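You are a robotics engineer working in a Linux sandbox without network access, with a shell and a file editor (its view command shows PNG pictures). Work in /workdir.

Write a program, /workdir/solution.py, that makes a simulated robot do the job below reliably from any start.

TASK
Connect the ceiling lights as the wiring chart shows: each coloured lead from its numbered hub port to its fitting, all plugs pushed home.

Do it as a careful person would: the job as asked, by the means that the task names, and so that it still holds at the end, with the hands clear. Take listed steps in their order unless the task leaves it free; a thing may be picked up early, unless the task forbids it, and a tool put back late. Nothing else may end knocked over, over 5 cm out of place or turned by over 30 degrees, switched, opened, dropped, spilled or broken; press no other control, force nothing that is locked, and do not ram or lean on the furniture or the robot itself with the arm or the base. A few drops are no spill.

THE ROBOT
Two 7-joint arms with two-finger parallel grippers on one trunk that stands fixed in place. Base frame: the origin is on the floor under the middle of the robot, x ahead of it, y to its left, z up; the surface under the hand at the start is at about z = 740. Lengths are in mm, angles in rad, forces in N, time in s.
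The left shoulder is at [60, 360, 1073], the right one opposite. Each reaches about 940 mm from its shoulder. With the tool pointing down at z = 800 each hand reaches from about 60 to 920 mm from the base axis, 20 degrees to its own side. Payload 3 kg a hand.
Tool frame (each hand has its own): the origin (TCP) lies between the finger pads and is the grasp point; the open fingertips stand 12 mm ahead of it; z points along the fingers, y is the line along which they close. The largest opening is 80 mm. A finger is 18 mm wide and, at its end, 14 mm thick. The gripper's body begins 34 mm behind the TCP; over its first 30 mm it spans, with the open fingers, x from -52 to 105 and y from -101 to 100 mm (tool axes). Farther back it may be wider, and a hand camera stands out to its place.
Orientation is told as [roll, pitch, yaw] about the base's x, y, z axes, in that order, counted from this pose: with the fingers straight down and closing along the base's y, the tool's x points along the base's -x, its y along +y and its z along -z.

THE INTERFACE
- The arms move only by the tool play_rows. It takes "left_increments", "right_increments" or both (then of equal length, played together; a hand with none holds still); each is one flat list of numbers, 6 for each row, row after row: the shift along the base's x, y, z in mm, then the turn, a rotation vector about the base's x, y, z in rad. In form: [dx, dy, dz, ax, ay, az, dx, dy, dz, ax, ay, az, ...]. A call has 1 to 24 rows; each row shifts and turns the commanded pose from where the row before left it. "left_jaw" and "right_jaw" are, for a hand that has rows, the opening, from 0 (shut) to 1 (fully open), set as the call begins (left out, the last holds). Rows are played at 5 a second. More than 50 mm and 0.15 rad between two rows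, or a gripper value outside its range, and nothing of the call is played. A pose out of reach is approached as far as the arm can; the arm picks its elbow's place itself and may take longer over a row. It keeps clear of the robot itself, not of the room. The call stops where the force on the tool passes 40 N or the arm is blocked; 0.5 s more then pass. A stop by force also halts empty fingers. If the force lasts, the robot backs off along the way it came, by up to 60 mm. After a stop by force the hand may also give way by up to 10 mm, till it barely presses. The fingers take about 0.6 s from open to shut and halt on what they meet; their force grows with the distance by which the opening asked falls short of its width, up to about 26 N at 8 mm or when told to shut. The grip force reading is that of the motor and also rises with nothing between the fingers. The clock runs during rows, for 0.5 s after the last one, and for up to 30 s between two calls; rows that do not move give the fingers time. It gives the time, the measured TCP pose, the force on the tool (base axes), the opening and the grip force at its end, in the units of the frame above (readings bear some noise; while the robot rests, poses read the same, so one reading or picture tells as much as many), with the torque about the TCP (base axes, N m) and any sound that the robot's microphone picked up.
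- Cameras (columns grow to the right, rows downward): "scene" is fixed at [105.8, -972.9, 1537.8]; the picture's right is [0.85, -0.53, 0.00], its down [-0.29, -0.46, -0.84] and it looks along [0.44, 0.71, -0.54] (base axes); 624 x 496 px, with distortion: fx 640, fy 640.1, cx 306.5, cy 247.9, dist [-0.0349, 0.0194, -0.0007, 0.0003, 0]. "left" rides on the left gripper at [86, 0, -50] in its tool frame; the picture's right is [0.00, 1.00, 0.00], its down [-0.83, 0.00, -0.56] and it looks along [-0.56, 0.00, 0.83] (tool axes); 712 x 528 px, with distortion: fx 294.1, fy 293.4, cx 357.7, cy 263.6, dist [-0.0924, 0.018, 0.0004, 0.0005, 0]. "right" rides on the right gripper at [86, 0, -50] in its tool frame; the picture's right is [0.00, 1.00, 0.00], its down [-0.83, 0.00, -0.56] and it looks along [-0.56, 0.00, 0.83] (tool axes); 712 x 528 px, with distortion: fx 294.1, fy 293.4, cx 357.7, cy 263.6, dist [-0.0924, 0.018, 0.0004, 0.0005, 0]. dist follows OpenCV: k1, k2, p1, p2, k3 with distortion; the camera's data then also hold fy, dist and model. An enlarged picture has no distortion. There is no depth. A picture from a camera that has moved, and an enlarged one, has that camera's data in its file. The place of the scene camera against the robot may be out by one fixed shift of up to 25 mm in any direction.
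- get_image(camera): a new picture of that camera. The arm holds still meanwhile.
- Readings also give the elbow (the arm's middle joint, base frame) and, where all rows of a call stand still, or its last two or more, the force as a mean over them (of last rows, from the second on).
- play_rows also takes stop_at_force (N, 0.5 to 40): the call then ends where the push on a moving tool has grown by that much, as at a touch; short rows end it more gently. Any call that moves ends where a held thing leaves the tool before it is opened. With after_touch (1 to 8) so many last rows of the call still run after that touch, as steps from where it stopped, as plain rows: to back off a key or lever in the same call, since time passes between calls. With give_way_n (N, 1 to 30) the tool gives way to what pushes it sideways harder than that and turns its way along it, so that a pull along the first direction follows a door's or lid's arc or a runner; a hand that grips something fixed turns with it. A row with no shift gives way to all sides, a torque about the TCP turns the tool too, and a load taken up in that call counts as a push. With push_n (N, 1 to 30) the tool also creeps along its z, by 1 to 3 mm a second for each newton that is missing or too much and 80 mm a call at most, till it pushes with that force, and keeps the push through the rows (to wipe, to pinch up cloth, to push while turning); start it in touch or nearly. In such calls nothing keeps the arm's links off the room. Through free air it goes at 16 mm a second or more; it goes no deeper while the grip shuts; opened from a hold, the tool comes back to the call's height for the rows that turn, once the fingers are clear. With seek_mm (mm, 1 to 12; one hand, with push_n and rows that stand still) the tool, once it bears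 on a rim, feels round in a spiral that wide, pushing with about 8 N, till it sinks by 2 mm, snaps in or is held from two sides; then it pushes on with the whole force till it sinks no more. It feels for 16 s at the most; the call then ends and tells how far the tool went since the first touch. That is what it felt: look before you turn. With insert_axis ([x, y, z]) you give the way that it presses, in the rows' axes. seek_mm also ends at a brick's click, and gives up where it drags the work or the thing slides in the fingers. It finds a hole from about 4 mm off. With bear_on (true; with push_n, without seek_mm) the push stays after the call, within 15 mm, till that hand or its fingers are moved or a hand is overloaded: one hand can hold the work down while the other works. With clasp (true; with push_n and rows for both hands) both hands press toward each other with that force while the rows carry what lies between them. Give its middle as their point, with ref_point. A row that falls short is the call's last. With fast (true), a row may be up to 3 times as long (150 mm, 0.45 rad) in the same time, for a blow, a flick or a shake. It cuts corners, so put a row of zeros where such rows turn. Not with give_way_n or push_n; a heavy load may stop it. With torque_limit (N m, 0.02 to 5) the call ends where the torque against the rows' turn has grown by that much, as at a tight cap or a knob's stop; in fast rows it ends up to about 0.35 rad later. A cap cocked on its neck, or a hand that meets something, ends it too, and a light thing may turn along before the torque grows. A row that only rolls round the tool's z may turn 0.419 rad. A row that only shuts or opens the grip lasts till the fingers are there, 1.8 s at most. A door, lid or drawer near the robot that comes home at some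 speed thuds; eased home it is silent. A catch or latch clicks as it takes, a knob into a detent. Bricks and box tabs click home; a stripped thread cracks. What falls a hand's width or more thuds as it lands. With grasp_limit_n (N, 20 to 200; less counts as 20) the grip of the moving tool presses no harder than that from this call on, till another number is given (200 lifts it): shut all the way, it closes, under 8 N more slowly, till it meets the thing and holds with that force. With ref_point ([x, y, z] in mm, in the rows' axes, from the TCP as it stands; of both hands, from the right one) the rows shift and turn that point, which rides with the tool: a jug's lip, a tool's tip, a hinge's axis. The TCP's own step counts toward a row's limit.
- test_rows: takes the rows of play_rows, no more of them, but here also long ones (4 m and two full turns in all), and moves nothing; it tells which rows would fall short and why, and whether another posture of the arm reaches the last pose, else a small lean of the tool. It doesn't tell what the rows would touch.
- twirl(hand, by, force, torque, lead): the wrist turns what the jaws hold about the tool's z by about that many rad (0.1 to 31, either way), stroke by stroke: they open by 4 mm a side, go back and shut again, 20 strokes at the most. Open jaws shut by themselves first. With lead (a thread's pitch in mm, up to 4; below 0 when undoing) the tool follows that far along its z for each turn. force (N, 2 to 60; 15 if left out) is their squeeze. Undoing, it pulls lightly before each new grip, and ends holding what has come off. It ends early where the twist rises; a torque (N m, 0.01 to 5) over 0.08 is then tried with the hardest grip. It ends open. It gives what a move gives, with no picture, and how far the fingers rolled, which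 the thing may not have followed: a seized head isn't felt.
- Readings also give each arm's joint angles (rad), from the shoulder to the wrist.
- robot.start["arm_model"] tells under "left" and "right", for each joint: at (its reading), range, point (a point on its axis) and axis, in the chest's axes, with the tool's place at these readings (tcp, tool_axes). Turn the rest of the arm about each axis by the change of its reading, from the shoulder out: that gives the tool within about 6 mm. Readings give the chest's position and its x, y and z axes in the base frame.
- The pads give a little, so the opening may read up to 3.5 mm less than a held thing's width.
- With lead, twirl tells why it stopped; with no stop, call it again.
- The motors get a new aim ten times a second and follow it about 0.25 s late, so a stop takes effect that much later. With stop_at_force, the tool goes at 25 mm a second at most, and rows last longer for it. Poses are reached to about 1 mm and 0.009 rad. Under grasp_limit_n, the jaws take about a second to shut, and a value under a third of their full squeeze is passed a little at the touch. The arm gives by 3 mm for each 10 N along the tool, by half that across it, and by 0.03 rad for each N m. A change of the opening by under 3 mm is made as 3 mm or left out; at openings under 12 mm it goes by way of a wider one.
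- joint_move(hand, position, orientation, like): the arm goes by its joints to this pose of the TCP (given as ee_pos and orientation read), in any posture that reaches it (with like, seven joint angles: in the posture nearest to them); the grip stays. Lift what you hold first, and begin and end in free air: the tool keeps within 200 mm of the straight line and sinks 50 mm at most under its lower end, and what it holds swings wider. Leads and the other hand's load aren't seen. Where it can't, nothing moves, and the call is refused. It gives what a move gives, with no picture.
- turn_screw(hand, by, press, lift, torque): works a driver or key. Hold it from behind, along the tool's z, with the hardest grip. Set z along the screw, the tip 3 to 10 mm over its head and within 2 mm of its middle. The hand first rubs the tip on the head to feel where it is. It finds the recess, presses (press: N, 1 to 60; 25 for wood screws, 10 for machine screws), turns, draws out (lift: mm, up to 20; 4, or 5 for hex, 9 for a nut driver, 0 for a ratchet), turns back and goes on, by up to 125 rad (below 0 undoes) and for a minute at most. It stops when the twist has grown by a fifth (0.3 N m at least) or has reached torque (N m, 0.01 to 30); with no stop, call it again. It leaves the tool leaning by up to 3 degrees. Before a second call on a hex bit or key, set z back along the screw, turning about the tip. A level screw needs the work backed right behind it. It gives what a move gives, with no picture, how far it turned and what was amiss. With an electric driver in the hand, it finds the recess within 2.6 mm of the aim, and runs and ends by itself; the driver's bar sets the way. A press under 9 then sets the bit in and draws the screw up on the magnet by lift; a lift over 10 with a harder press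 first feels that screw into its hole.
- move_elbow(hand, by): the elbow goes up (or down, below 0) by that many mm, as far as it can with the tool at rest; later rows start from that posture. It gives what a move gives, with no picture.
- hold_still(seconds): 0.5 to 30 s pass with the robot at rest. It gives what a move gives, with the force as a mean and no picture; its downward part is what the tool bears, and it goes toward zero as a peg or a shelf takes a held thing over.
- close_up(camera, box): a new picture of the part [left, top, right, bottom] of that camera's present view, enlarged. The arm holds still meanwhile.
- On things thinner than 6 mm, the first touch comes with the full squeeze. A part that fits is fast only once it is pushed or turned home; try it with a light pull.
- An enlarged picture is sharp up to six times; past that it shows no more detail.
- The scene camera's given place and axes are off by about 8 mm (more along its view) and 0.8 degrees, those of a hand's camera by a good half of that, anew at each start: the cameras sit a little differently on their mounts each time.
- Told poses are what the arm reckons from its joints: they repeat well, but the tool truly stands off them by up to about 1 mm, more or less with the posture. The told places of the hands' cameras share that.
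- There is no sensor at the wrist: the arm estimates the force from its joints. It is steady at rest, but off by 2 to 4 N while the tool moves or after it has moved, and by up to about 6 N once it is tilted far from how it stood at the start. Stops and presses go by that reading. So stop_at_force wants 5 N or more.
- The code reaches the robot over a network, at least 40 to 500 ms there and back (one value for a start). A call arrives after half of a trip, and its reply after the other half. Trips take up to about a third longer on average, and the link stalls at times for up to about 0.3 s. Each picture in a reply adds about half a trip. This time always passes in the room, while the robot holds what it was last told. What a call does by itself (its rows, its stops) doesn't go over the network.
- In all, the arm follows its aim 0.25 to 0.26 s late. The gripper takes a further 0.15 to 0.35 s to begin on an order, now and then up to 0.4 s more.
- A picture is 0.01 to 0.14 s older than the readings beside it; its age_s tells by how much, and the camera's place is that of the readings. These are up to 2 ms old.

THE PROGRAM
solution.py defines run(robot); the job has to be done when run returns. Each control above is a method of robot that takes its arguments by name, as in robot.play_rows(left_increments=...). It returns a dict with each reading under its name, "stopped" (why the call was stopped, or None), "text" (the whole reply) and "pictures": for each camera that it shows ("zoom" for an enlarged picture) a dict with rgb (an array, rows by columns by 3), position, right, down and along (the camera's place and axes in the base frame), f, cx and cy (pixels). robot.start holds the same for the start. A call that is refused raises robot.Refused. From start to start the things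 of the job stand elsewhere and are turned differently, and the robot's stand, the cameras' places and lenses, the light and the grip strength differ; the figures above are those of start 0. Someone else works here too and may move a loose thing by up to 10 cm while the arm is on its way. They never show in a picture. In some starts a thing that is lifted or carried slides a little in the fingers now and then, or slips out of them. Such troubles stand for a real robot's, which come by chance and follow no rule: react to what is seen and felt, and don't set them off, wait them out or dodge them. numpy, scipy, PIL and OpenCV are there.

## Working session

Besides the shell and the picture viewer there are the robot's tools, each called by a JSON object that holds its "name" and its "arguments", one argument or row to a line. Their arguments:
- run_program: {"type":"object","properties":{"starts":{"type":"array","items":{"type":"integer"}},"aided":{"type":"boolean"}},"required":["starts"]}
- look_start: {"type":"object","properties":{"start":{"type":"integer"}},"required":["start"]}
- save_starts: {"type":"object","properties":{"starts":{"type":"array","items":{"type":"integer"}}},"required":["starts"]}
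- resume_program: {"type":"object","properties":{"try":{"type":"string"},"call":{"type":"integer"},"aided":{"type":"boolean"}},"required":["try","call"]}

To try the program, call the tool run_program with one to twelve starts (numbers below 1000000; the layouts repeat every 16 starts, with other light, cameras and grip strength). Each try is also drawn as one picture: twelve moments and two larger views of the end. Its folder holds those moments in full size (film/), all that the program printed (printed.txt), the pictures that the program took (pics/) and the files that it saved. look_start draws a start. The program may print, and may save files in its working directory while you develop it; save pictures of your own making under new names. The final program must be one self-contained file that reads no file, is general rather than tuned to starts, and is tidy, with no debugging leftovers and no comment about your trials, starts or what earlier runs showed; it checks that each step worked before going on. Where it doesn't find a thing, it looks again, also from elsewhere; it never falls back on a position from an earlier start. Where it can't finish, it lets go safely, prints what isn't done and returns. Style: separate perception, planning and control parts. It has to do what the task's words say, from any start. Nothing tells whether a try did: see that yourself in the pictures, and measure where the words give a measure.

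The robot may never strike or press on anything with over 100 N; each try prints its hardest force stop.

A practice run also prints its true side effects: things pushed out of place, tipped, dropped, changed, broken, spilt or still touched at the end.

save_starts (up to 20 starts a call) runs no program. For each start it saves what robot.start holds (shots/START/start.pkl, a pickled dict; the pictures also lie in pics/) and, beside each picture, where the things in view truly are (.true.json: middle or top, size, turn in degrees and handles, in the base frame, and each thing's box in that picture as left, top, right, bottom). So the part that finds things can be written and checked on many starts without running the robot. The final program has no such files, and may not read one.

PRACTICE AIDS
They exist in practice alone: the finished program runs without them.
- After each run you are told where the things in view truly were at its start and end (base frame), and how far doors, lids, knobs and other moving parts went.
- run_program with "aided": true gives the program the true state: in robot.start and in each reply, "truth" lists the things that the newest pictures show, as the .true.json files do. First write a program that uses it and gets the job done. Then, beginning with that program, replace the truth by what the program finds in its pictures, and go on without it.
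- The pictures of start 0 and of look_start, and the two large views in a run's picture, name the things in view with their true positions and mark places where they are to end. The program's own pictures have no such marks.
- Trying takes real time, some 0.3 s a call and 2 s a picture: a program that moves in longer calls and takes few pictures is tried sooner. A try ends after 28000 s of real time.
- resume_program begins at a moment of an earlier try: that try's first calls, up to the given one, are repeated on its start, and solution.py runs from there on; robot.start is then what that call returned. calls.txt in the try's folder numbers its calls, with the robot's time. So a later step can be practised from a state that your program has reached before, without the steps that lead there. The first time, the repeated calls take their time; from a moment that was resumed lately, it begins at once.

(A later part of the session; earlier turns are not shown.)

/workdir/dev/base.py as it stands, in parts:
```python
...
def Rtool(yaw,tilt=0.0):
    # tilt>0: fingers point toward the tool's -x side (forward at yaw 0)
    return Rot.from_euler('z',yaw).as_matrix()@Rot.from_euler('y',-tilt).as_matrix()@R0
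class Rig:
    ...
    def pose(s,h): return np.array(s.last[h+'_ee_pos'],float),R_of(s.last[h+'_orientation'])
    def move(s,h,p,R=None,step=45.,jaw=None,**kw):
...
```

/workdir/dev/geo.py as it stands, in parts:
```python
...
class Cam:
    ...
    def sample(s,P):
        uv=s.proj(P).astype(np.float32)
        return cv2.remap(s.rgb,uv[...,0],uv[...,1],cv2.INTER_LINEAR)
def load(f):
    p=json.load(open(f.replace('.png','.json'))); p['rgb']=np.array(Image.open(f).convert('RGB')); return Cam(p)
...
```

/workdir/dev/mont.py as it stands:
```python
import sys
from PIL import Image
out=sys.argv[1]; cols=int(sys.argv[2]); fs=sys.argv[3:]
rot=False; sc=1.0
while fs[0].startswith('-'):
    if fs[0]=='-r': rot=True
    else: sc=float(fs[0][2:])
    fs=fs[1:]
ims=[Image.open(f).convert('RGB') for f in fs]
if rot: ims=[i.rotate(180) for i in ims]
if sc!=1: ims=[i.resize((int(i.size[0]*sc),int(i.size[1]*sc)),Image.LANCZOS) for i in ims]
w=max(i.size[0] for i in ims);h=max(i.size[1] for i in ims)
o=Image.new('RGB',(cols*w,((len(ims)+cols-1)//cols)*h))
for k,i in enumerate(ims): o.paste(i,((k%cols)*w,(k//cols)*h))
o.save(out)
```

View /workdir/v/m.png

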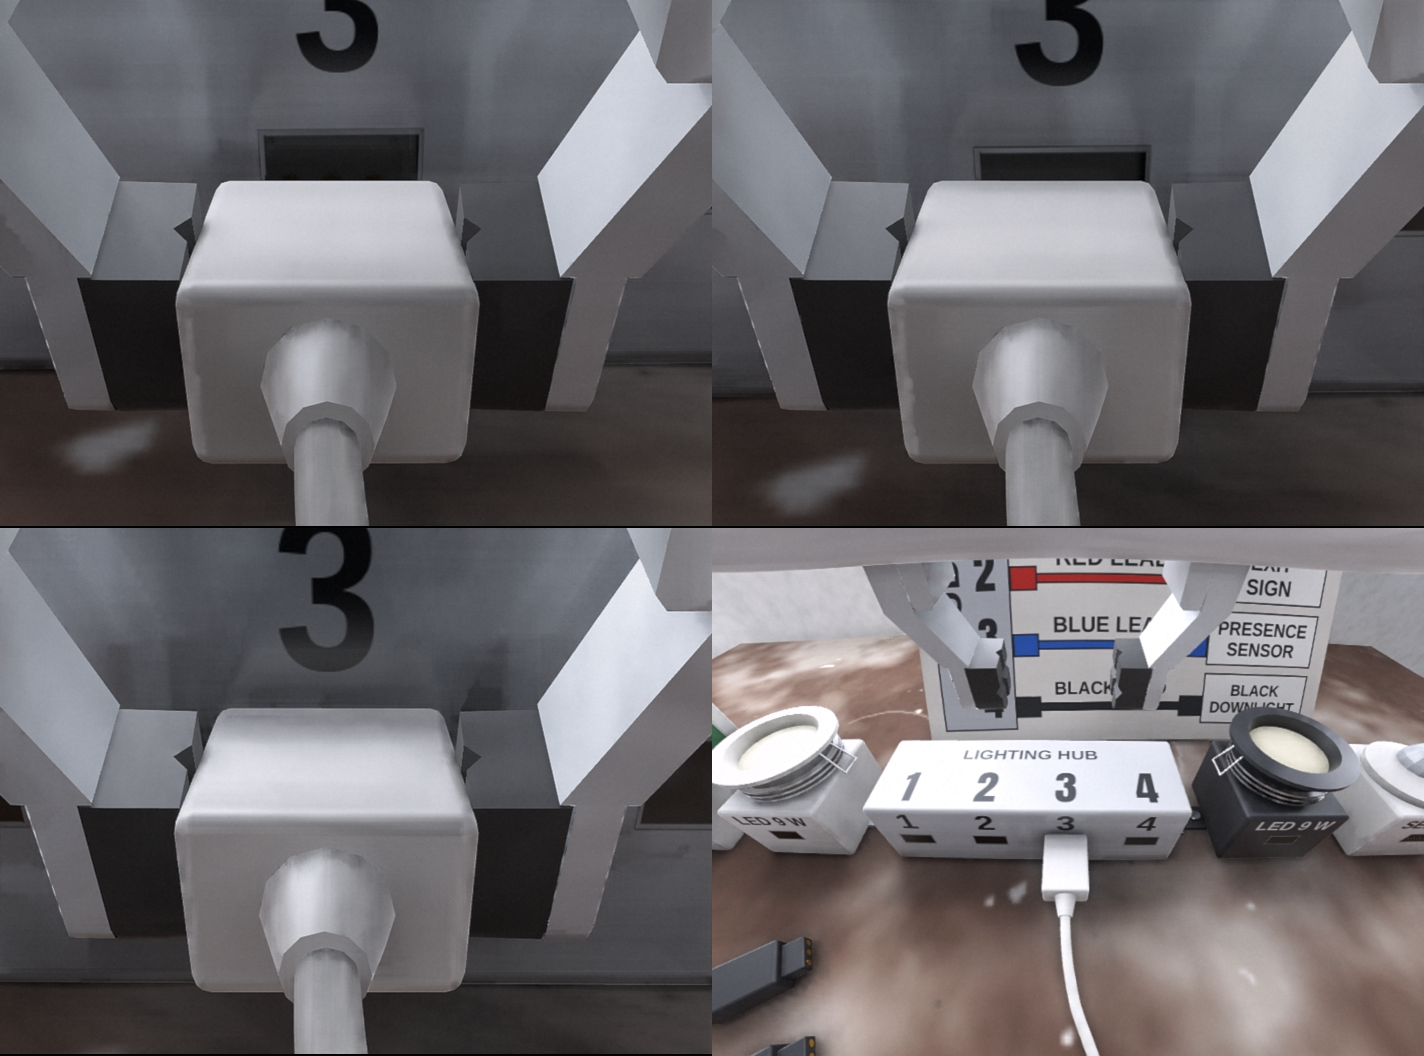

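```bash
cd /workdir && python3 - <<'EOF'
import sys; sys.path.insert(0,'dev')
from geo import *
xs=np.arange(1000,460,-2.); ys=np.arange(620,-680,-2.)
out=[]
for i in range(16):
    L=load(f'shots/{i}/pics/000_left.png'); R=load(f'shots/{i}/pics/000_right.png')
    G=np.stack(np.broadcast_arrays(xs[:,None],ys[None,:],742.),-1)
    im=np.where((ys>0)[None,:,None],L.sample(G),R.sample(G)).copy()
    for x in range(500,1000,100):
        v=int((1000-x)/2); im[v,::4]=(255,255,0); cv2.putText(im,str(x),(0,v),0,0.35,(255,255,0))
    for y in range(-600,601,200):
        u=int((620-y)/2); im[::4,u]=(255,255,0)
    cv2.putText(im,str(i),(40,20),0,0.6,(0,255,255),2)
    out.append(im)
Image.fromarray(np.vstack([np.hstack(out[k*3:k*3+3]) for k in range(5)])).save('v/m.png')
EOF
```

```text
(no output)
```

View /workdir/v/m.png

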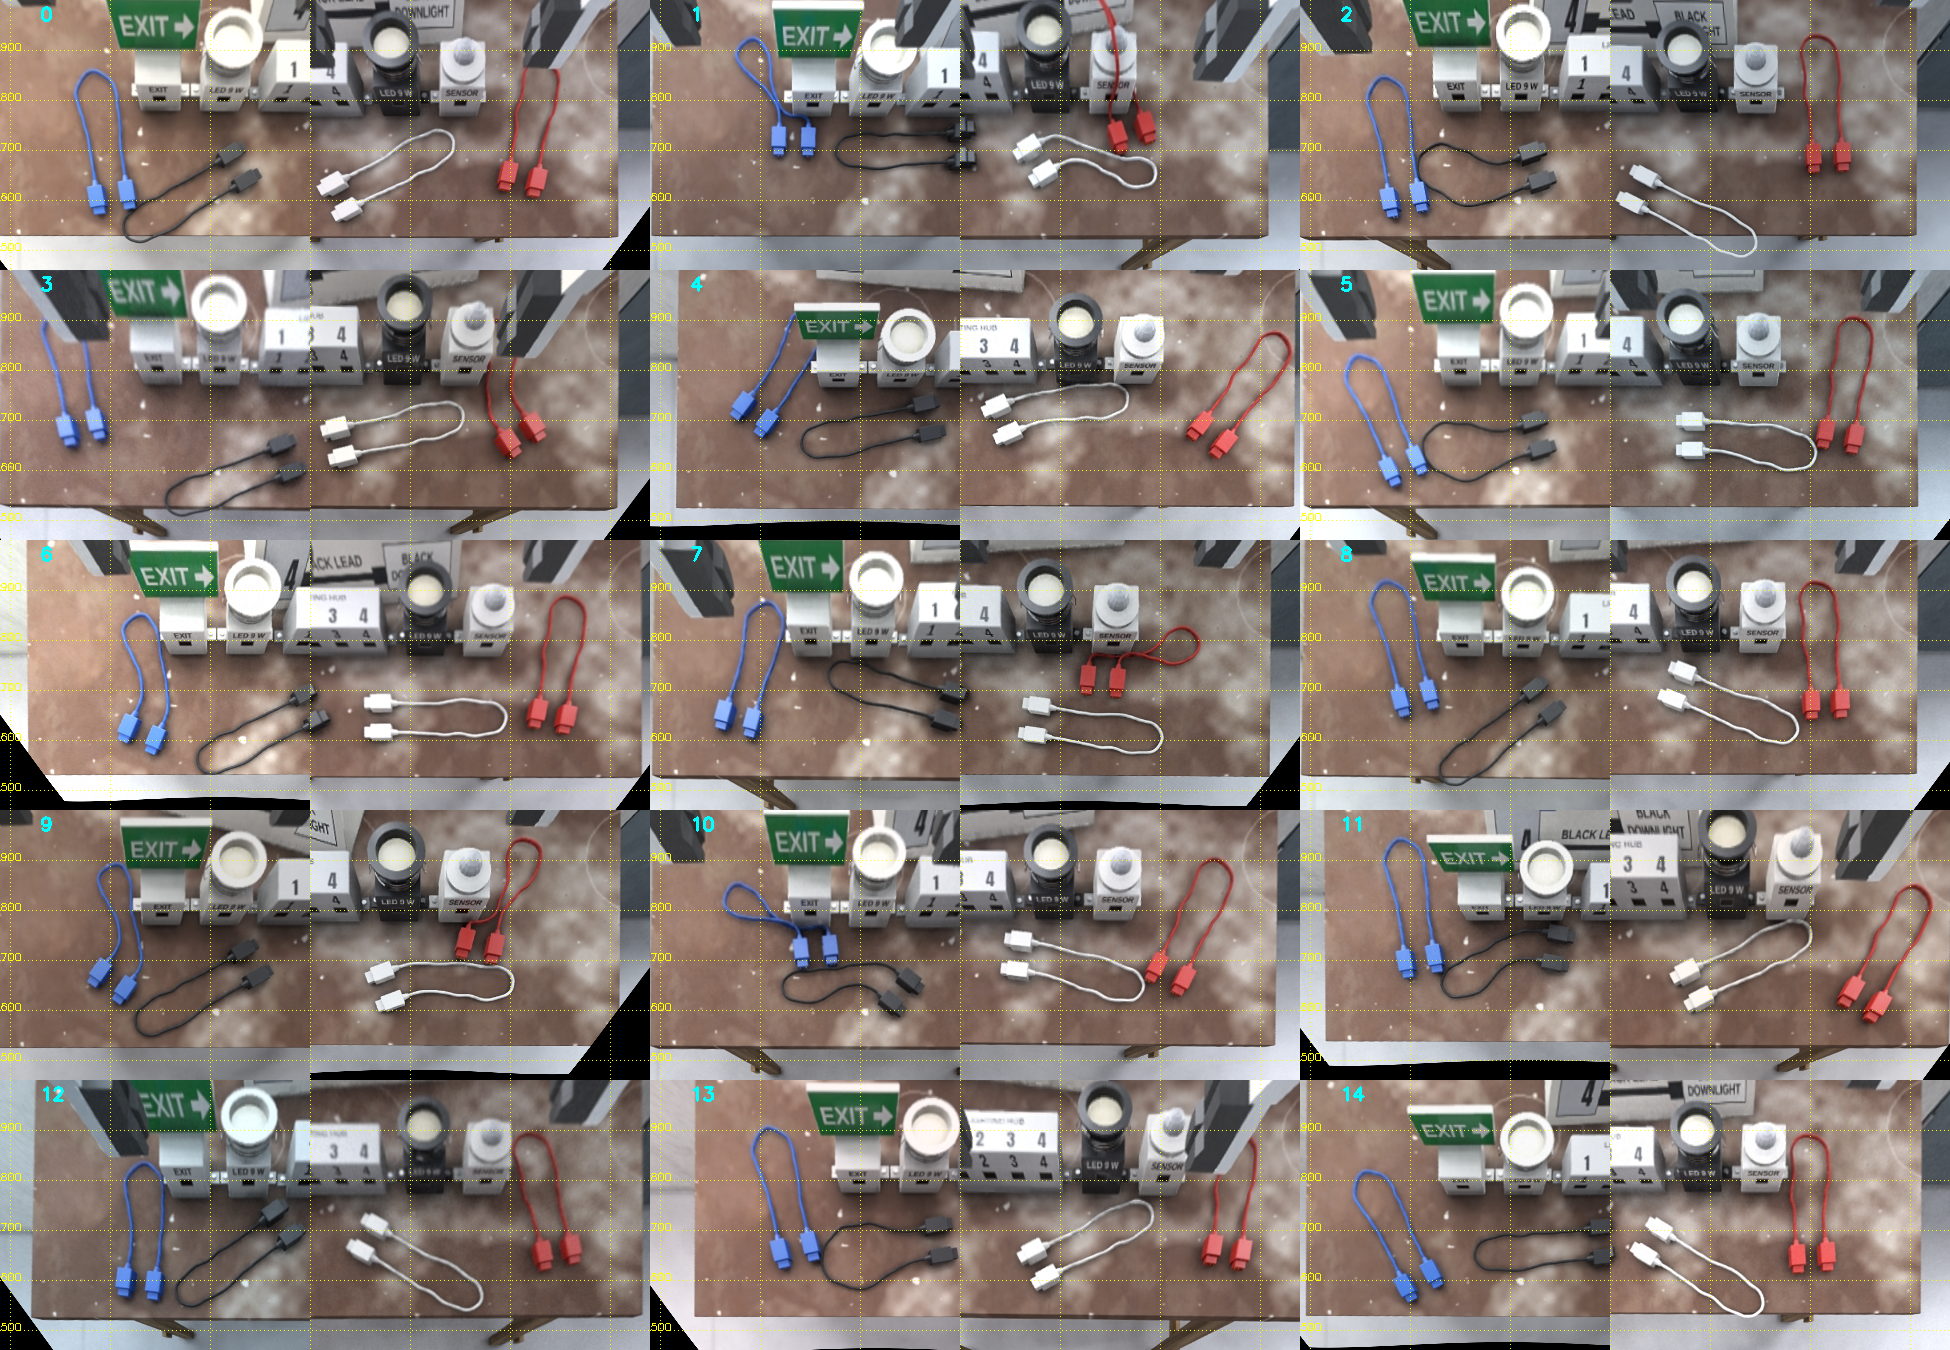

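```bash
cd /workdir && cat dev/base.py dev/geo.py > solution.py && cat >> solution.py <<'EOF'
def run(robot):
    g=Rig(robot)
    def plugs(tag,name='red'):
        r=robot.get_image(camera='scene')
        print(tag,np.round(g.pose('right')[0]),g.last['right_force'],[(t['centre'],t['yaw'],t['tilt']) for t in r['truth'] if t['name']==name+' plug'],[(t.get('corners')) for t in r['truth'] if t['name']==name+' lead'])
    g.move('left',[500,420,1050])
    c=np.array([647,-392,749.]); phi=np.radians(77+90); n=np.array([np.cos(phi),np.sin(phi),0])
    tilt=0.25
    gp=c-n*12+[0,0,4]
    g.move('right',[600,-400,950],Rtool(phi/2,tilt),jaw=0.6)
    g.move('right',gp+[0,0,80],Rtool(phi,tilt),jaw=0.6)
    r=g.move('right',gp,Rtool(phi,tilt),step=20); print(r['right_joint angles'])
    r=robot.play_rows(right_increments=[0.]*6,right_jaw=0.0); g.last=r; print(r['right_opening'],r['right_gripper_force'])
    for h in (100,150,200,250,300,350):
        g.move('right',gp+[0,0,h],Rtool(phi,tilt),step=20); plugs(h)
    g.move('right',[690,-450,1100],Rtool(phi/2,tilt),step=20); plugs('rot')
    g.move('right',[700,-450,1100],Rtool(0,tilt),step=20); plugs('rot')
    for h in (300,250,200,150,100,50,5):
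        g.move('right',[720,-450,753+h],Rtool(0,tilt),step=15); plugs(h)
    g.last=robot.play_rows(right_increments=[0.]*12,right_jaw=0.6)
    g.move('right',[680,-450,900],Rtool(0,tilt),step=25); plugs('free')
EOF
```

```text
(no output)
```

{"name": "run_program", "arguments": {
  "starts": [0],
  "aided": true
}}

```text
start 0: the program ran to its end; ended at 39 s after 38 calls; force stops 0; side effects: none; picture: runs/005_start0/film.png
truly, at the start (base frame, mm): white lead middle [679.0, -192.0, 744.0]; white plug middle [631.0, -46.0, 749.0], turned 29.0 degrees; white plug middle [580.0, -74.0, 749.0], turned 29.0 degrees; red lead middle [788.0, -453.0, 744.0]; red plug middle [647.0, -392.0, 749.0], turned 77.0 degrees; red plug middle [634.0, -449.0, 749.0], turned 77.0 degrees; blue lead middle [750.0, 412.0, 744.0]; blue plug middle [597.0, 415.0, 749.0], turned 100.0 degrees; blue plug middle [607.0, 358.0, 750.0], turned 100.0 degrees; black lead middle [586.0, 275.0, 744.0]; black plug middle [637.0, 130.0, 749.0], turned -149.0 degrees; black plug middle [687.0, 159.0, 749.0], turned -149.0 degrees
truly, at the end (base frame, mm): white lead middle [679.0, -192.0, 744.0]; white plug middle [631.0, -46.0, 749.0], turned 29.0 degrees; white plug middle [580.0, -74.0, 749.0], turned 29.0 degrees; red lead middle [597.0, -439.0, 745.0]; red plug middle [733.0, -452.0, 749.0], turned -87.0 degrees; red plug middle [733.0, -517.0, 749.0], turned -126.0 degrees; blue lead middle [750.0, 412.0, 744.0]; blue plug middle [597.0, 415.0, 749.0], turned 100.0 degrees; blue plug middle [607.0, 358.0, 750.0], turned 100.0 degrees; black lead middle [586.0, 275.0, 744.0]; black plug middle [637.0, 130.0, 749.0], turned -149.0 degrees; black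 plug middle [687.0, 159.0, 749.0], turned -149.0 degrees
58.0], -175.0, 70)] [[[837.0, -394.0, 907.0], [682.0, -400.0, 1048.0], [658.0, -466.0, 771.0], [835.0, -407.0, 876.0]]]
350 [ 659. -395. 1103.] [-2.2, -1.7, 1.2] [([647.0, -392.0, 1098.0], 77.0, 91), ([620.0, -469.0, 763.0], -175.0, 57)] [[[820.0, -398.0, 941.0], [683.0, -401.0, 1098.0], [650.0, -466.0, 782.0], [817.0, -408.0, 915.0]]]
rot [ 690. -450. 1101.] [-2.5, 1.3, 1.4] [([691.0, -438.0, 1096.0], -6.0, 91), ([613.0, -487.0, 765.0], 113.0, 48)] [[[687.0, -474.0, 1096.0], [624.0, -512.0, 789.0], [717.0, -638.0, 930.0], [731.0, -633.0, 966.0]]]
rot [ 701. -449. 1099.] [-0.2, -1.4, 1.8] [([713.0, -450.0, 1095.0], -89.0, 91), ([602.0, -456.0, 768.0], -2.0, 30)] [[[677.0, -450.0, 1095.0], [476.0, -456.0, 963.0], [484.0, -482.0, 1005.0], [677.0, -450.0, 1095.0]]]
300 [ 720. -450. 1053.] [0.5, -1.7, 0.0] [([733.0, -451.0, 1049.0], -90.0, 91), ([600.0, -458.0, 768.0], -13.0, 32)] [[[696.0, -451.0, 1048.0], [476.0, -465.0, 958.0], [492.0, -498.0, 999.0], [696.0, -451.0, 1048.0]]]
250 [ 720. -451. 1003.] [-0.7, -1.6, 1.3] [([732.0, -450.0, 999.0], -90.0, 90), ([600.0, -452.0, 765.0], -36.0, 45)] [[[474.0, -425.0, 934.0], [478.0, -468.0, 975.0], [696.0, -451.0, 998.0], [696.0, -451.0, 998.0]]]
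200 [ 720. -450.  953.] [-0.4, 0.4, 2.5] [([733.0, -450.0, 948.0], -90.0, 91), ([733.0, -511.0, 756.0], -60.0, 81)] [[[522.0, -413.0, 816.0], [510.0, -436.0, 845.0], [705.0, -488.0, 762.0], [697.0, -450.0, 948.0]]]
150 [ 720. -450.  903.] [-1.8, -0.2, 1.6] [([733.0, -451.0, 898.0], -90.0, 91), ([784.0, -549.0, 749.0], -124.0, 90)] [[[566.0, -446.0, 744.0], [548.0, -481.0, 764.0], [754.0, -529.0, 749.0], [754.0, -529.0, 749.0]]]
100 [ 720. -450.  853.] [0.7, -0.5, 2.0] [([732.0, -450.0, 848.0], -90.0, 90), ([754.0, -523.0, 749.0], -126.0, 90)] [[[541.0, -399.0, 743.0], [525.0, -439.0, 751.0], [724.0, -502.0, 749.0], [696.0, -450.0, 848.0]]]
50 [ 720. -450.  803.] [-0.2, 0.3, 2.1] [([733.0, -450.0, 799.0], -90.0, 90), ([742.0, -515.0, 749.0], -124.0, 90)] [[[526.0, -393.0, 742.0], [509.0, -432.0, 741.0], [711.0, -495.0, 749.0], [696.0, -450.0, 798.0]]]
5 [ 719. -450.  758.] [1.0, 0.2, 2.2] [([732.0, -451.0, 753.0], -90.0, 90), ([735.0, -510.0, 749.0], -122.0, 90)] [[[518.0, -390.0, 742.0], [500.0, -429.0, 742.0], [704.0, -491.0, 749.0], [695.0, -451.0, 752.0]]]
free [ 681. -450.  899.] [0.5, -0.9, 1.4] [([733.0, -452.0, 749.0], -87.0, 88), ([733.0, -517.0, 749.0], -126.0, 90)] [[[520.0, -390.0, 743.0], [501.0, -429.0, 742.0], [703.0, -496.0, 749.0], [697.0, -454.0, 751.0]]]
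```

```bash
cd /workdir; head -8 runs/005_start0/printed.txt | cut -c1-260; P=runs/005_start0/pics; python3 dev/mont.py v/m.png 4 -s0.6 $(ls $P/*scene.png | tail -16)
```

```text
[-0.143, 0.764, 0.084, 1.773, -0.03, 0.848, -2.967]
27.4 26.9
100 [ 658. -395.  852.] [-0.1, 0.2, -1.7] [([646.0, -392.0, 848.0], 76.0, 90), ([634.0, -449.0, 749.0], 77.0, 90)] [[[682.0, -400.0, 848.0], [670.0, -457.0, 749.0], [865.0, -465.0, 743.0], [874.0, -418.0, 755.0]]]
150 [ 659. -395.  904.] [1.6, 0.7, 1.1] [([647.0, -392.0, 899.0], 76.0, 90), ([633.0, -449.0, 750.0], 80.0, 90)] [[[869.0, -409.0, 796.0], [682.0, -401.0, 899.0], [669.0, -455.0, 750.0], [863.0, -452.0, 773.0]]]
200 [ 659. -395.  953.] [1.4, -0.3, -0.2] [([647.0, -392.0, 948.0], 77.0, 91), ([630.0, -469.0, 754.0], 3.0, 90)] [[[861.0, -394.0, 833.0], [682.0, -400.0, 948.0], [666.0, -468.0, 754.0], [857.0, -417.0, 794.0]]]
250 [ 658. -394. 1004.] [1.3, 0.4, 0.3] [([646.0, -392.0, 999.0], 76.0, 91), ([626.0, -469.0, 757.0], -176.0, 78)] [[[851.0, -393.0, 872.0], [682.0, -400.0, 999.0], [662.0, -467.0, 764.0], [849.0, -411.0, 838.0]]]
300 [ 658. -395. 1053.] [1.2, -1.2, -1.1] [([646.0, -392.0, 1048.0], 77.0, 90), ([624.0, -469.0, 758.0], -175.0, 70)] [[[837.0, -394.0, 907.0], [682.0, -400.0, 1048.0], [658.0, -466.0, 771.0], [835.0, -407.0, 876.0]]]
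350 [ 659. -395. 1103.] [-2.2, -1.7, 1.2] [([647.0, -392.0, 1098.0], 77.0, 91), ([620.0, -469.0, 763.0], -175.0, 57)] [[[820.0, -398.0, 941.0], [683.0, -401.0, 1098.0], [650.0, -466.0, 782.0], [817.0, -408.0, 915.0]]]
```

View /workdir/v/m.png

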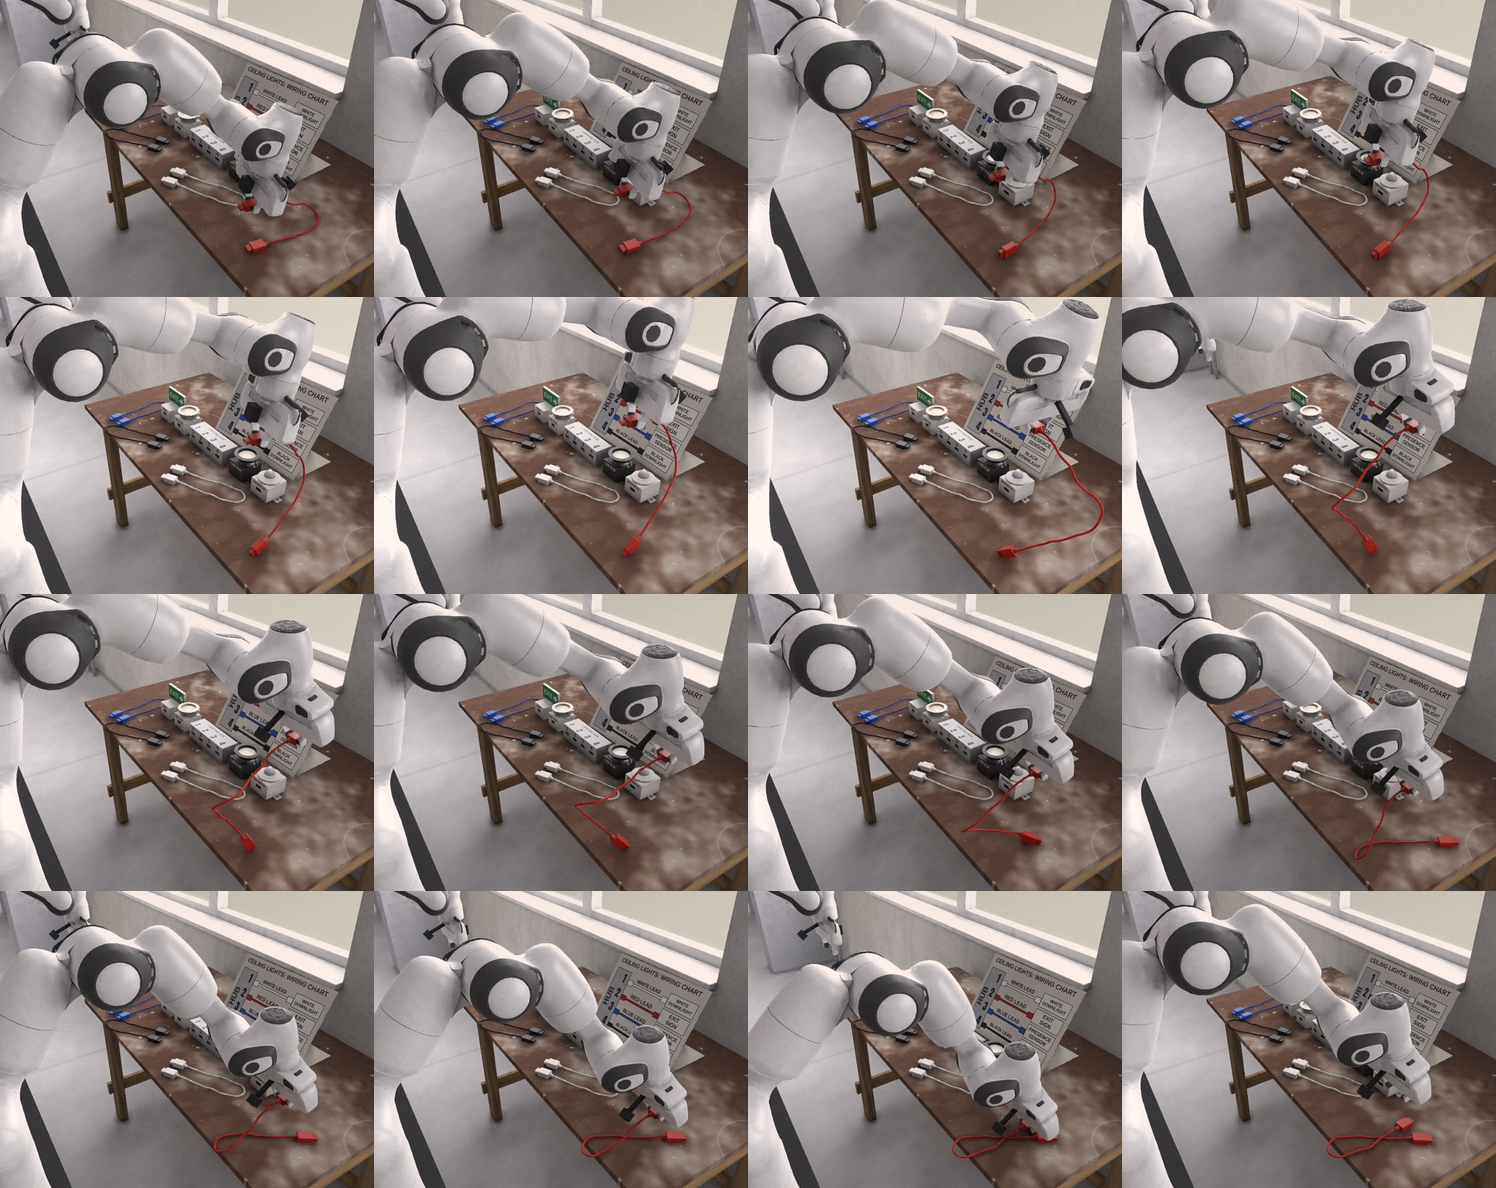

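```bash
cd /workdir && cat dev/base.py dev/geo.py > solution.py && cat >> solution.py <<'EOF'
def run(robot):
    g=Rig(robot)
    def plugs(tag,name='red'):
        r=robot.get_image(camera='scene')
        T=[t for t in r['truth'] if t['name']==name+' plug']
        print(tag,g.last['time'],g.last['right_ee_pos'],g.last['right_force'],g.last['right_opening'],g.last['stopped'],[(t['centre'],t['yaw'],t['tilt']) for t in T],[(t.get('corners')) for t in r['truth'] if t['name']==name+' lead'])
        return T
    def slide(c,yaw,d,dyaw=0,F=6):
        g.move('right',[c[0],c[1],800],Rtool(yaw,0),jaw=0.0)
        g.move('right',[c[0],c[1],775],Rtool(yaw,0),step=15)
        g.last=robot.play_rows(right_increments=[0,0,-1.5,0,0,0]*8,stop_at_force=5); plugs('touch')
        n=8
        g.last=robot.play_rows(right_increments=[0.]*12+[d[0]/n,d[1]/n,0,0,0,dyaw/n]*n,push_n=F); plugs('slid')
        p,R=g.pose('right'); g.move('right',p+[0,0,40]); return plugs('up')
    g.move('left',[500,420,1050])
    phi=np.radians(77+90); n=np.array([np.cos(phi),np.sin(phi),0]); s=np.array([-n[1],n[0],0])
    c=np.array([647,-392,749.])
    g.move('right',[600,-400,900],Rtool(phi/2,0),jaw=0.0)
    T=slide(c-n*6.5,phi-np.pi/2,s*25)
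    m=np.mean([t['centre'] for t in T],0)
    tilt=0.0
    gp=m-n*6.5+[0,0,5]
    g.move('right',gp+[0,0,60],Rtool(phi,tilt),jaw=1.0)
    g.move('right',gp,Rtool(phi,tilt),step=15)
    g.last=robot.play_rows(right_increments=[0.]*6,right_jaw=0.0); plugs('grip')
    robot.get_image(camera='right')
    g.move('right',gp+[0,0,130],step=25); plugs('lift')
    robot.get_image(camera='right')
    g.move('right',[660,-430,884],Rtool(phi/2,tilt),step=25); plugs('rot')
    g.move('right',[660,-430,884],Rtool(0,tilt),step=25); plugs('rot')
    g.move('right',[660,-430,755],Rtool(0,tilt),step=20); plugs('down')
    g.last=robot.play_rows(right_increments=[0.]*12,right_jaw=0.85)
    g.move('right',[660,-430,820],step=25); T=plugs('free')
    c=np.array(max(T,key=lambda t:t['centre'][1])['centre'])
    T=slide(c-[6.5,0,0],np.pi/2,[0,35],0.0,F=4)
    c=np.array(max(T,key=lambda t:t['centre'][1])['centre'])
    T=slide(c-[6.5,0,0],np.pi/2,[20,30],-0.4,F=4)
EOF
```

```text
(no output)
```

{"name": "run_program", "arguments": {
  "starts": [0],
  "aided": true
}}

```text
start 0: the program ran to its end; ended at 53 s after 43 calls; force stops 0; side effects: none; picture: runs/006_start0/film.png
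truly, at the start (base frame, mm): white lead middle [679.0, -192.0, 744.0]; white plug middle [631.0, -46.0, 749.0], turned 29.0 degrees; white plug middle [580.0, -74.0, 749.0], turned 29.0 degrees; red lead middle [788.0, -453.0, 744.0]; red plug middle [647.0, -392.0, 749.0], turned 77.0 degrees; red plug middle [634.0, -449.0, 749.0], turned 77.0 degrees; blue lead middle [750.0, 412.0, 744.0]; blue plug middle [597.0, 415.0, 749.0], turned 100.0 degrees; blue plug middle [607.0, 358.0, 750.0], turned 100.0 degrees; black lead middle [586.0, 275.0, 744.0]; black plug middle [637.0, 130.0, 749.0], turned -149.0 degrees; black plug middle [687.0, 159.0, 749.0], turned -149.0 degrees
truly, at the end (base frame, mm): white lead middle [679.0, -192.0, 744.0]; white plug middle [631.0, -46.0, 749.0], turned 29.0 degrees; white plug middle [580.0, -74.0, 749.0], turned 29.0 degrees; red lead middle [524.0, -410.0, 740.0]; red plug middle [669.0, -445.0, 749.0], turned -85.0 degrees; red plug middle [679.0, -356.0, 749.0], turned -83.0 degrees; blue lead middle [750.0, 412.0, 744.0]; blue plug middle [597.0, 415.0, 749.0], turned 100.0 degrees; blue plug middle [607.0, 358.0, 750.0], turned 100.0 degrees; black lead middle [586.0, 275.0, 744.0]; black plug middle [637.0, 130.0, 749.0], turned -149.0 degrees; black plug middle [687.0, 159.0, 749.0], turned -149.0 degrees; wiring chart middle [1011.0, -89.0, 873.0], turned -88.0 degrees
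, 879.0], [643.0, -460.0, 879.0], [620.0, -638.0, 789.0], [673.0, -640.0, 790.0]]]
rot 30.5 [660.0, -430.0, 883.6] [-0.9, -1.5, 0.4] 55.2 None [([668.0, -444.0, 877.0], -90.0, 90), ([665.0, -416.0, 878.0], -90.0, 90)] [[[629.0, -417.0, 877.0], [450.0, -417.0, 788.0], [455.0, -469.0, 789.0], [632.0, -444.0, 877.0]]]
down 32.6 [659.5, -429.4, 755.1] [0.7, -0.7, 4.4] 55.2 None [([668.0, -444.0, 749.0], -90.0, 90), ([665.0, -416.0, 749.0], -90.0, 90)] [[[628.0, -416.0, 749.0], [427.0, -415.0, 726.0], [425.0, -464.0, 726.0], [631.0, -444.0, 749.0]]]
free 35.1 [660.1, -430.5, 819.8] [-0.5, -1.3, 1.0] 68.2 None [([668.0, -445.0, 749.0], -89.0, 90), ([665.0, -416.0, 749.0], -91.0, 90)] [[[628.0, -415.0, 749.0], [427.0, -415.0, 726.0], [425.0, -463.0, 725.0], [631.0, -445.0, 749.0]]]
touch 41.3 [659.0, -415.4, 769.9] [-2.4, -1.7, 1.8] 0.0 stopped in row 7 (right hand): the force on the tool changed by as much as was asked; the commanded pose now lies on the row's line, as far along as the tool got [([668.0, -445.0, 749.0], -89.0, 90), ([665.0, -416.0, 749.0], -91.0, 90)] [[[629.0, -415.0, 749.0], [428.0, -415.0, 726.0], [425.0, -463.0, 725.0], [631.0, -445.0, 749.0]]]
slid 44.0 [658.0, -381.2, 770.0] [-0.6, -2.4, 4.8] 0.0 None [([668.0, -445.0, 749.0], -88.0, 90), ([665.0, -381.0, 749.0], -84.0, 90)] [[[629.0, -385.0, 749.0], [428.0, -413.0, 726.0], [425.0, -461.0, 725.0], [631.0, -446.0, 749.0]]]
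up 45.0 [657.7, -380.2, 808.2] [-0.8, 0.0, 0.6] 0.0 None [([668.0, -445.0, 749.0], -88.0, 90), ([665.0, -381.0, 749.0], -82.0, 90)] [[[629.0, -386.0, 749.0], [428.0, -411.0, 726.0], [425.0, -460.0, 725.0], [632.0, -446.0, 749.0]]]
touch 48.9 [659.1, -381.0, 769.9] [-1.3, -2.2, 1.6] 0.0 stopped in row 7 (right hand): the force on the tool changed by as much as was asked; the commanded pose now lies on the row's line, as far along as the tool got [([668.0, -445.0, 749.0], -88.0, 90), ([665.0, -381.0, 749.0], -82.0, 90)] [[[629.0, -386.0, 749.0], [428.0, -411.0, 726.0], [425.0, -459.0, 725.0], [632.0, -446.0, 749.0]]]
slid 51.7 [678.5, -350.9, 769.9] [-1.8, -2.2, 5.5] 0.0 None [([669.0, -445.0, 749.0], -85.0, 90), ([679.0, -356.0, 749.0], -88.0, 90)] [[[643.0, -357.0, 749.0], [436.0, -390.0, 729.0], [439.0, -445.0, 730.0], [632.0, -448.0, 749.0]]]
up 52.7 [678.0, -350.3, 809.3] [0.0, -1.6, 1.5] 0.0 None [([669.0, -445.0, 749.0], -85.0, 90), ([679.0, -356.0, 749.0], -83.0, 90)] [[[642.0, -360.0, 749.0], [436.0, -389.0, 729.0], [433.0, -438.0, 729.0], [632.0, -448.0, 749.0]]]
```

```bash
cd /workdir && cut -c1-330 runs/006_start0/printed.txt; P=runs/006_start0/pics; python3 dev/mont.py v/m.png 4 -s0.6 $(ls $P/*scene.png $P/*right.png| tail -17 | head -12)
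```

```text
touch 8.4 [654.1, -394.1, 769.9] [1.4, -2.6, 3.0] 0.0 stopped in row 6 (right hand): the force on the tool changed by as much as was asked; the commanded pose now lies on the row's line, as far along as the tool got [([647.0, -393.0, 749.0], 77.0, 90), ([634.0, -449.0, 749.0], 77.0, 90)] [[[683.0, -400.0, 749.0], [670.0, -457.0,
slid 11.2 [648.3, -418.3, 769.8] [1.7, 0.8, 7.2] 0.0 None [([641.0, -417.0, 749.0], 78.0, 90), ([634.0, -449.0, 749.0], 77.0, 90)] [[[677.0, -425.0, 749.0], [670.0, -457.0, 749.0], [870.0, -494.0, 743.0], [883.0, -447.0, 743.0]]]
up 12.2 [647.8, -417.8, 808.8] [-0.2, 0.3, -0.2] 0.0 None [([640.0, -418.0, 749.0], 82.0, 90), ([634.0, -449.0, 749.0], 77.0, 90)] [[[676.0, -423.0, 749.0], [670.0, -457.0, 749.0], [869.0, -494.0, 743.0], [883.0, -447.0, 743.0]]]
grip 22.4 [642.5, -435.1, 755.0] [1.0, -0.4, 1.3] 55.2 None [([638.0, -420.0, 749.0], 77.0, 90), ([635.0, -448.0, 749.0], 77.0, 90)] [[[674.0, -428.0, 749.0], [670.0, -456.0, 749.0], [874.0, -490.0, 743.0], [881.0, -447.0, 743.0]]]
lift 24.4 [643.0, -434.8, 883.4] [0.2, -0.8, 0.2] 55.2 None [([639.0, -420.0, 878.0], 77.0, 90), ([635.0, -447.0, 878.0], 77.0, 90)] [[[674.0, -428.0, 878.0], [670.0, -456.0, 878.0], [841.0, -501.0, 784.0], [849.0, -449.0, 784.0]]]
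rot 27.6 [659.7, -430.4, 884.9] [-1.5, -1.0, 0.6] 55.2 None [([675.0, -425.0, 879.0], -7.0, 90), ([647.0, -424.0, 879.0], -7.0, 90)] [[[670.0, -461.0, 879.0], [643.0, -460.0, 879.0], [620.0, -638.0, 789.0], [673.0, -640.0, 790.0]]]
rot 30.5 [660.0, -430.0, 883.6] [-0.9, -1.5, 0.4] 55.2 None [([668.0, -444.0, 877.0], -90.0, 90), ([665.0, -416.0, 878.0], -90.0, 90)] [[[629.0, -417.0, 877.0], [450.0, -417.0, 788.0], [455.0, -469.0, 789.0], [632.0, -444.0, 877.0]]]
down 32.6 [659.5, -429.4, 755.1] [0.7, -0.7, 4.4] 55.2 None [([668.0, -444.0, 749.0], -90.0, 90), ([665.0, -416.0, 749.0], -90.0, 90)] [[[628.0, -416.0, 749.0], [427.0, -415.0, 726.0], [425.0, -464.0, 726.0], [631.0, -444.0, 749.0]]]
free 35.1 [660.1, -430.5, 819.8] [-0.5, -1.3, 1.0] 68.2 None [([668.0, -445.0, 749.0], -89.0, 90), ([665.0, -416.0, 749.0], -91.0, 90)] [[[628.0, -415.0, 749.0], [427.0, -415.0, 726.0], [425.0, -463.0, 725.0], [631.0, -445.0, 749.0]]]
touch 41.3 [659.0, -415.4, 769.9] [-2.4, -1.7, 1.8] 0.0 stopped in row 7 (right hand): the force on the tool changed by as much as was asked; the commanded pose now lies on the row's line, as far along as the tool got [([668.0, -445.0, 749.0], -89.0, 90), ([665.0, -416.0, 749.0], -91.0, 90)] [[[629.0, -415.0, 749.0], [428.0, -41
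slid 44.0 [658.0, -381.2, 770.0] [-0.6, -2.4, 4.8] 0.0 None [([668.0, -445.0, 749.0], -88.0, 90), ([665.0, -381.0, 749.0], -84.0, 90)] [[[629.0, -385.0, 749.0], [428.0, -413.0, 726.0], [425.0, -461.0, 725.0], [631.0, -446.0, 749.0]]]
up 45.0 [657.7, -380.2, 808.2] [-0.8, 0.0, 0.6] 0.0 None [([668.0, -445.0, 749.0], -88.0, 90), ([665.0, -381.0, 749.0], -82.0, 90)] [[[629.0, -386.0, 749.0], [428.0, -411.0, 726.0], [425.0, -460.0, 725.0], [632.0, -446.0, 749.0]]]
touch 48.9 [659.1, -381.0, 769.9] [-1.3, -2.2, 1.6] 0.0 stopped in row 7 (right hand): the force on the tool changed by as much as was asked; the commanded pose now lies on the row's line, as far along as the tool got [([668.0, -445.0, 749.0], -88.0, 90), ([665.0, -381.0, 749.0], -82.0, 90)] [[[629.0, -386.0, 749.0], [428.0, -41
slid 51.7 [678.5, -350.9, 769.9] [-1.8, -2.2, 5.5] 0.0 None [([669.0, -445.0, 749.0], -85.0, 90), ([679.0, -356.0, 749.0], -88.0, 90)] [[[643.0, -357.0, 749.0], [436.0, -390.0, 729.0], [439.0, -445.0, 730.0], [632.0, -448.0, 749.0]]]
up 52.7 [678.0, -350.3, 809.3] [0.0, -1.6, 1.5] 0.0 None [([669.0, -445.0, 749.0], -85.0, 90), ([679.0, -356.0, 749.0], -83.0, 90)] [[[642.0, -360.0, 749.0], [436.0, -389.0, 729.0], [433.0, -438.0, 729.0], [632.0, -448.0, 749.0]]]
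```

View /workdir/v/m.png

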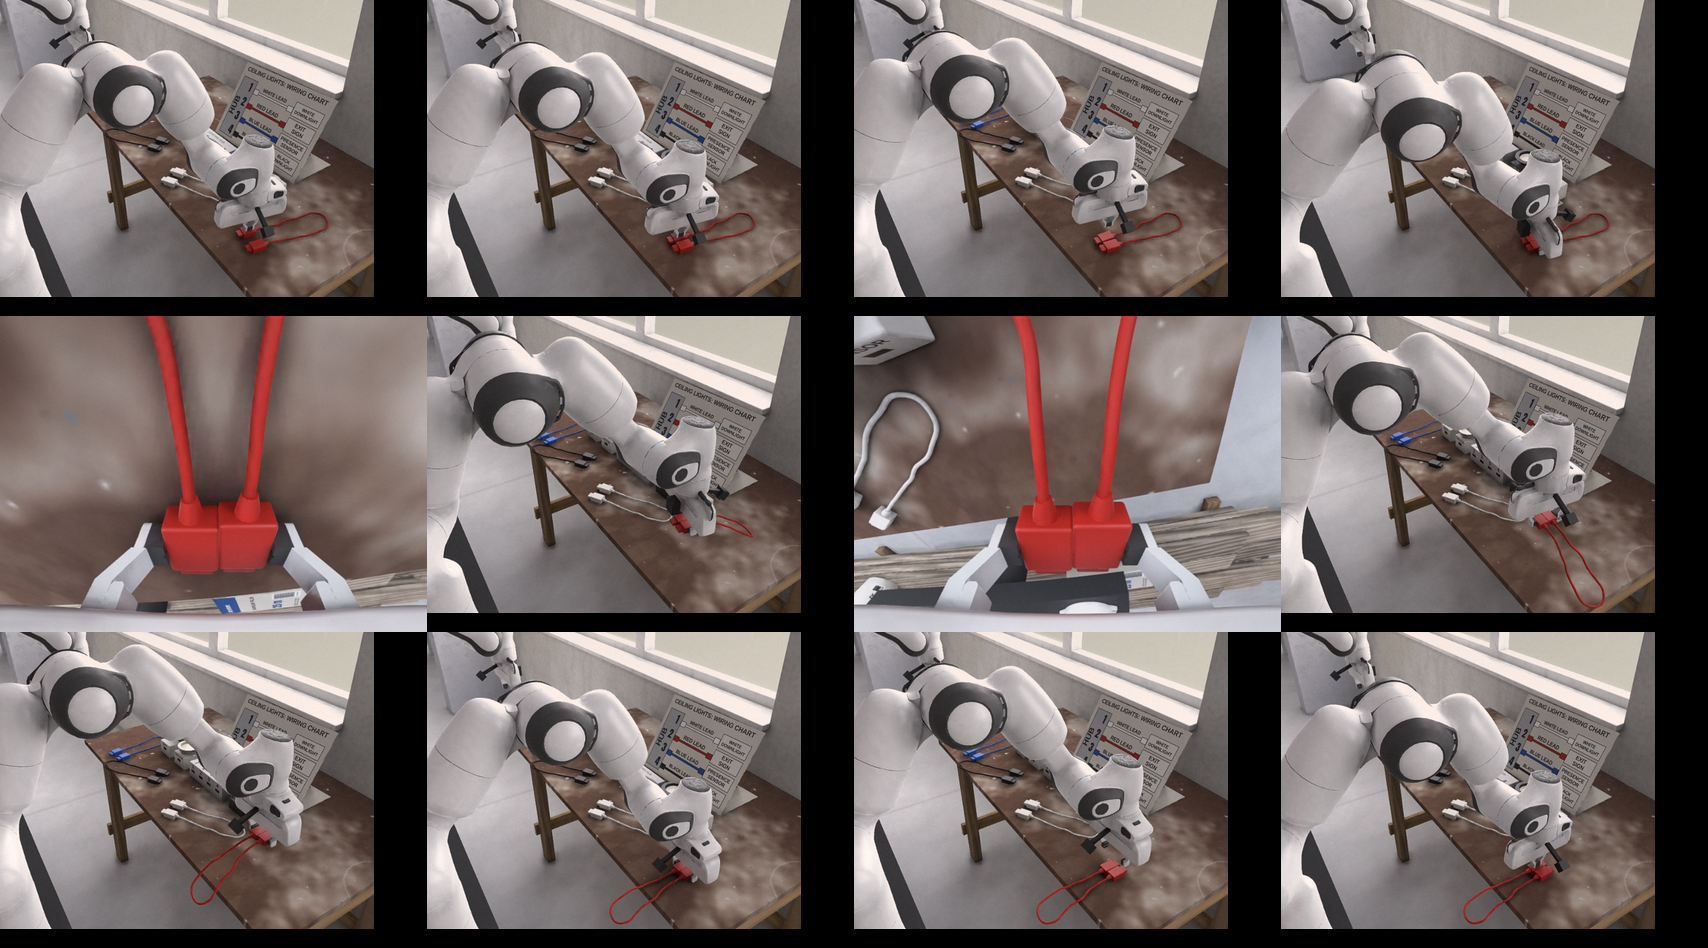

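```bash
cd /workdir && cat runs/004_start0/pics/032_zoom.json; echo; cat runs/004_start0/pics/028_right.json; echo; python3 -c "
from PIL import ImageFont, features; import PIL; print(PIL.__version__, features.check('freetype2'), ImageFont.load_default(30))"
cat dev/base.py dev/geo.py > solution.py && cat >> solution.py <<'EOF'
def run(robot):
    g=Rig(robot)
    out=[]
    def snap(tag,h,box=None):
        r=robot.get_image(camera=h) if box is None else robot.close_up(camera=h,box=box)
        p=list(r['pictures'].values())[0]
        out.append(dict(tag=tag,hand=h,pic=p,truth=r.get('truth'),pose=g.pose(h),keys=[k for k in r.keys()],opening=g.last[h+'_opening']))
    for h,s in (('left',1),('right',-1)):
        o='right' if s>0 else 'left'
        g.move(o,[450,-s*520,1050],Rtool(0,0))
        g.move(h,[620,s*430,980],Rtool(0,0)); snap('survey',h); snap('fingers',h,[190,290,520,534-6])
        g.move(h,[620,s*140,980],Rtool(0,0)); snap('survey',h)
        g.move(h,[640,s*60,1050],Rtool(0,0.7)); snap('chart',h); snap('chartz',h,[156,60,556,356])
        g.move(h,[690,s*20-30,890],Rtool(s*0.0,0.3)); snap('row',h)
        g.move(h,[690,s*220-30,890],Rtool(0,0.3)); snap('row',h)
        g.move(h,[690,s*260-30,890],Rtool(-s*0.6,0.3)); snap('row',h)
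        g.move(h,[690,s*60-30,890],Rtool(s*0.6,0.3)); snap('row',h)
        g.move(h,[600,s*300,1000],Rtool(0,0))
    print(out[0]['keys'])
    pickle.dump(out,open('views.pkl','wb'))
EOF
```

```text
{"position": [629.0, -25.4, 799.2], "right": [0.001, 1.0, 0.0076], "down": [0.6634, -0.0064, 0.7482], "along": [0.7482, 0.0042, -0.6634], "f": 898.5, "cx": 362.0, "cy": -142.5, "age_s": 0.025}
{"position": [593.9, -24.6, 797.7], "right": [0.002, 1.0, -0.0033], "down": [0.6594, 0.0012, 0.7519], "along": [0.7519, -0.0037, -0.6594], "f": 294.1, "cx": 357.7, "cy": 263.6, "fy": 293.4, "dist": [-0.0924, 0.018, 0.0004, 0.0005, 0], "model": "radial", "age_s": 0.015}
12.3.0 True <PIL.ImageFont.FreeTypeFont object at 0x7f3a1db25940>
```

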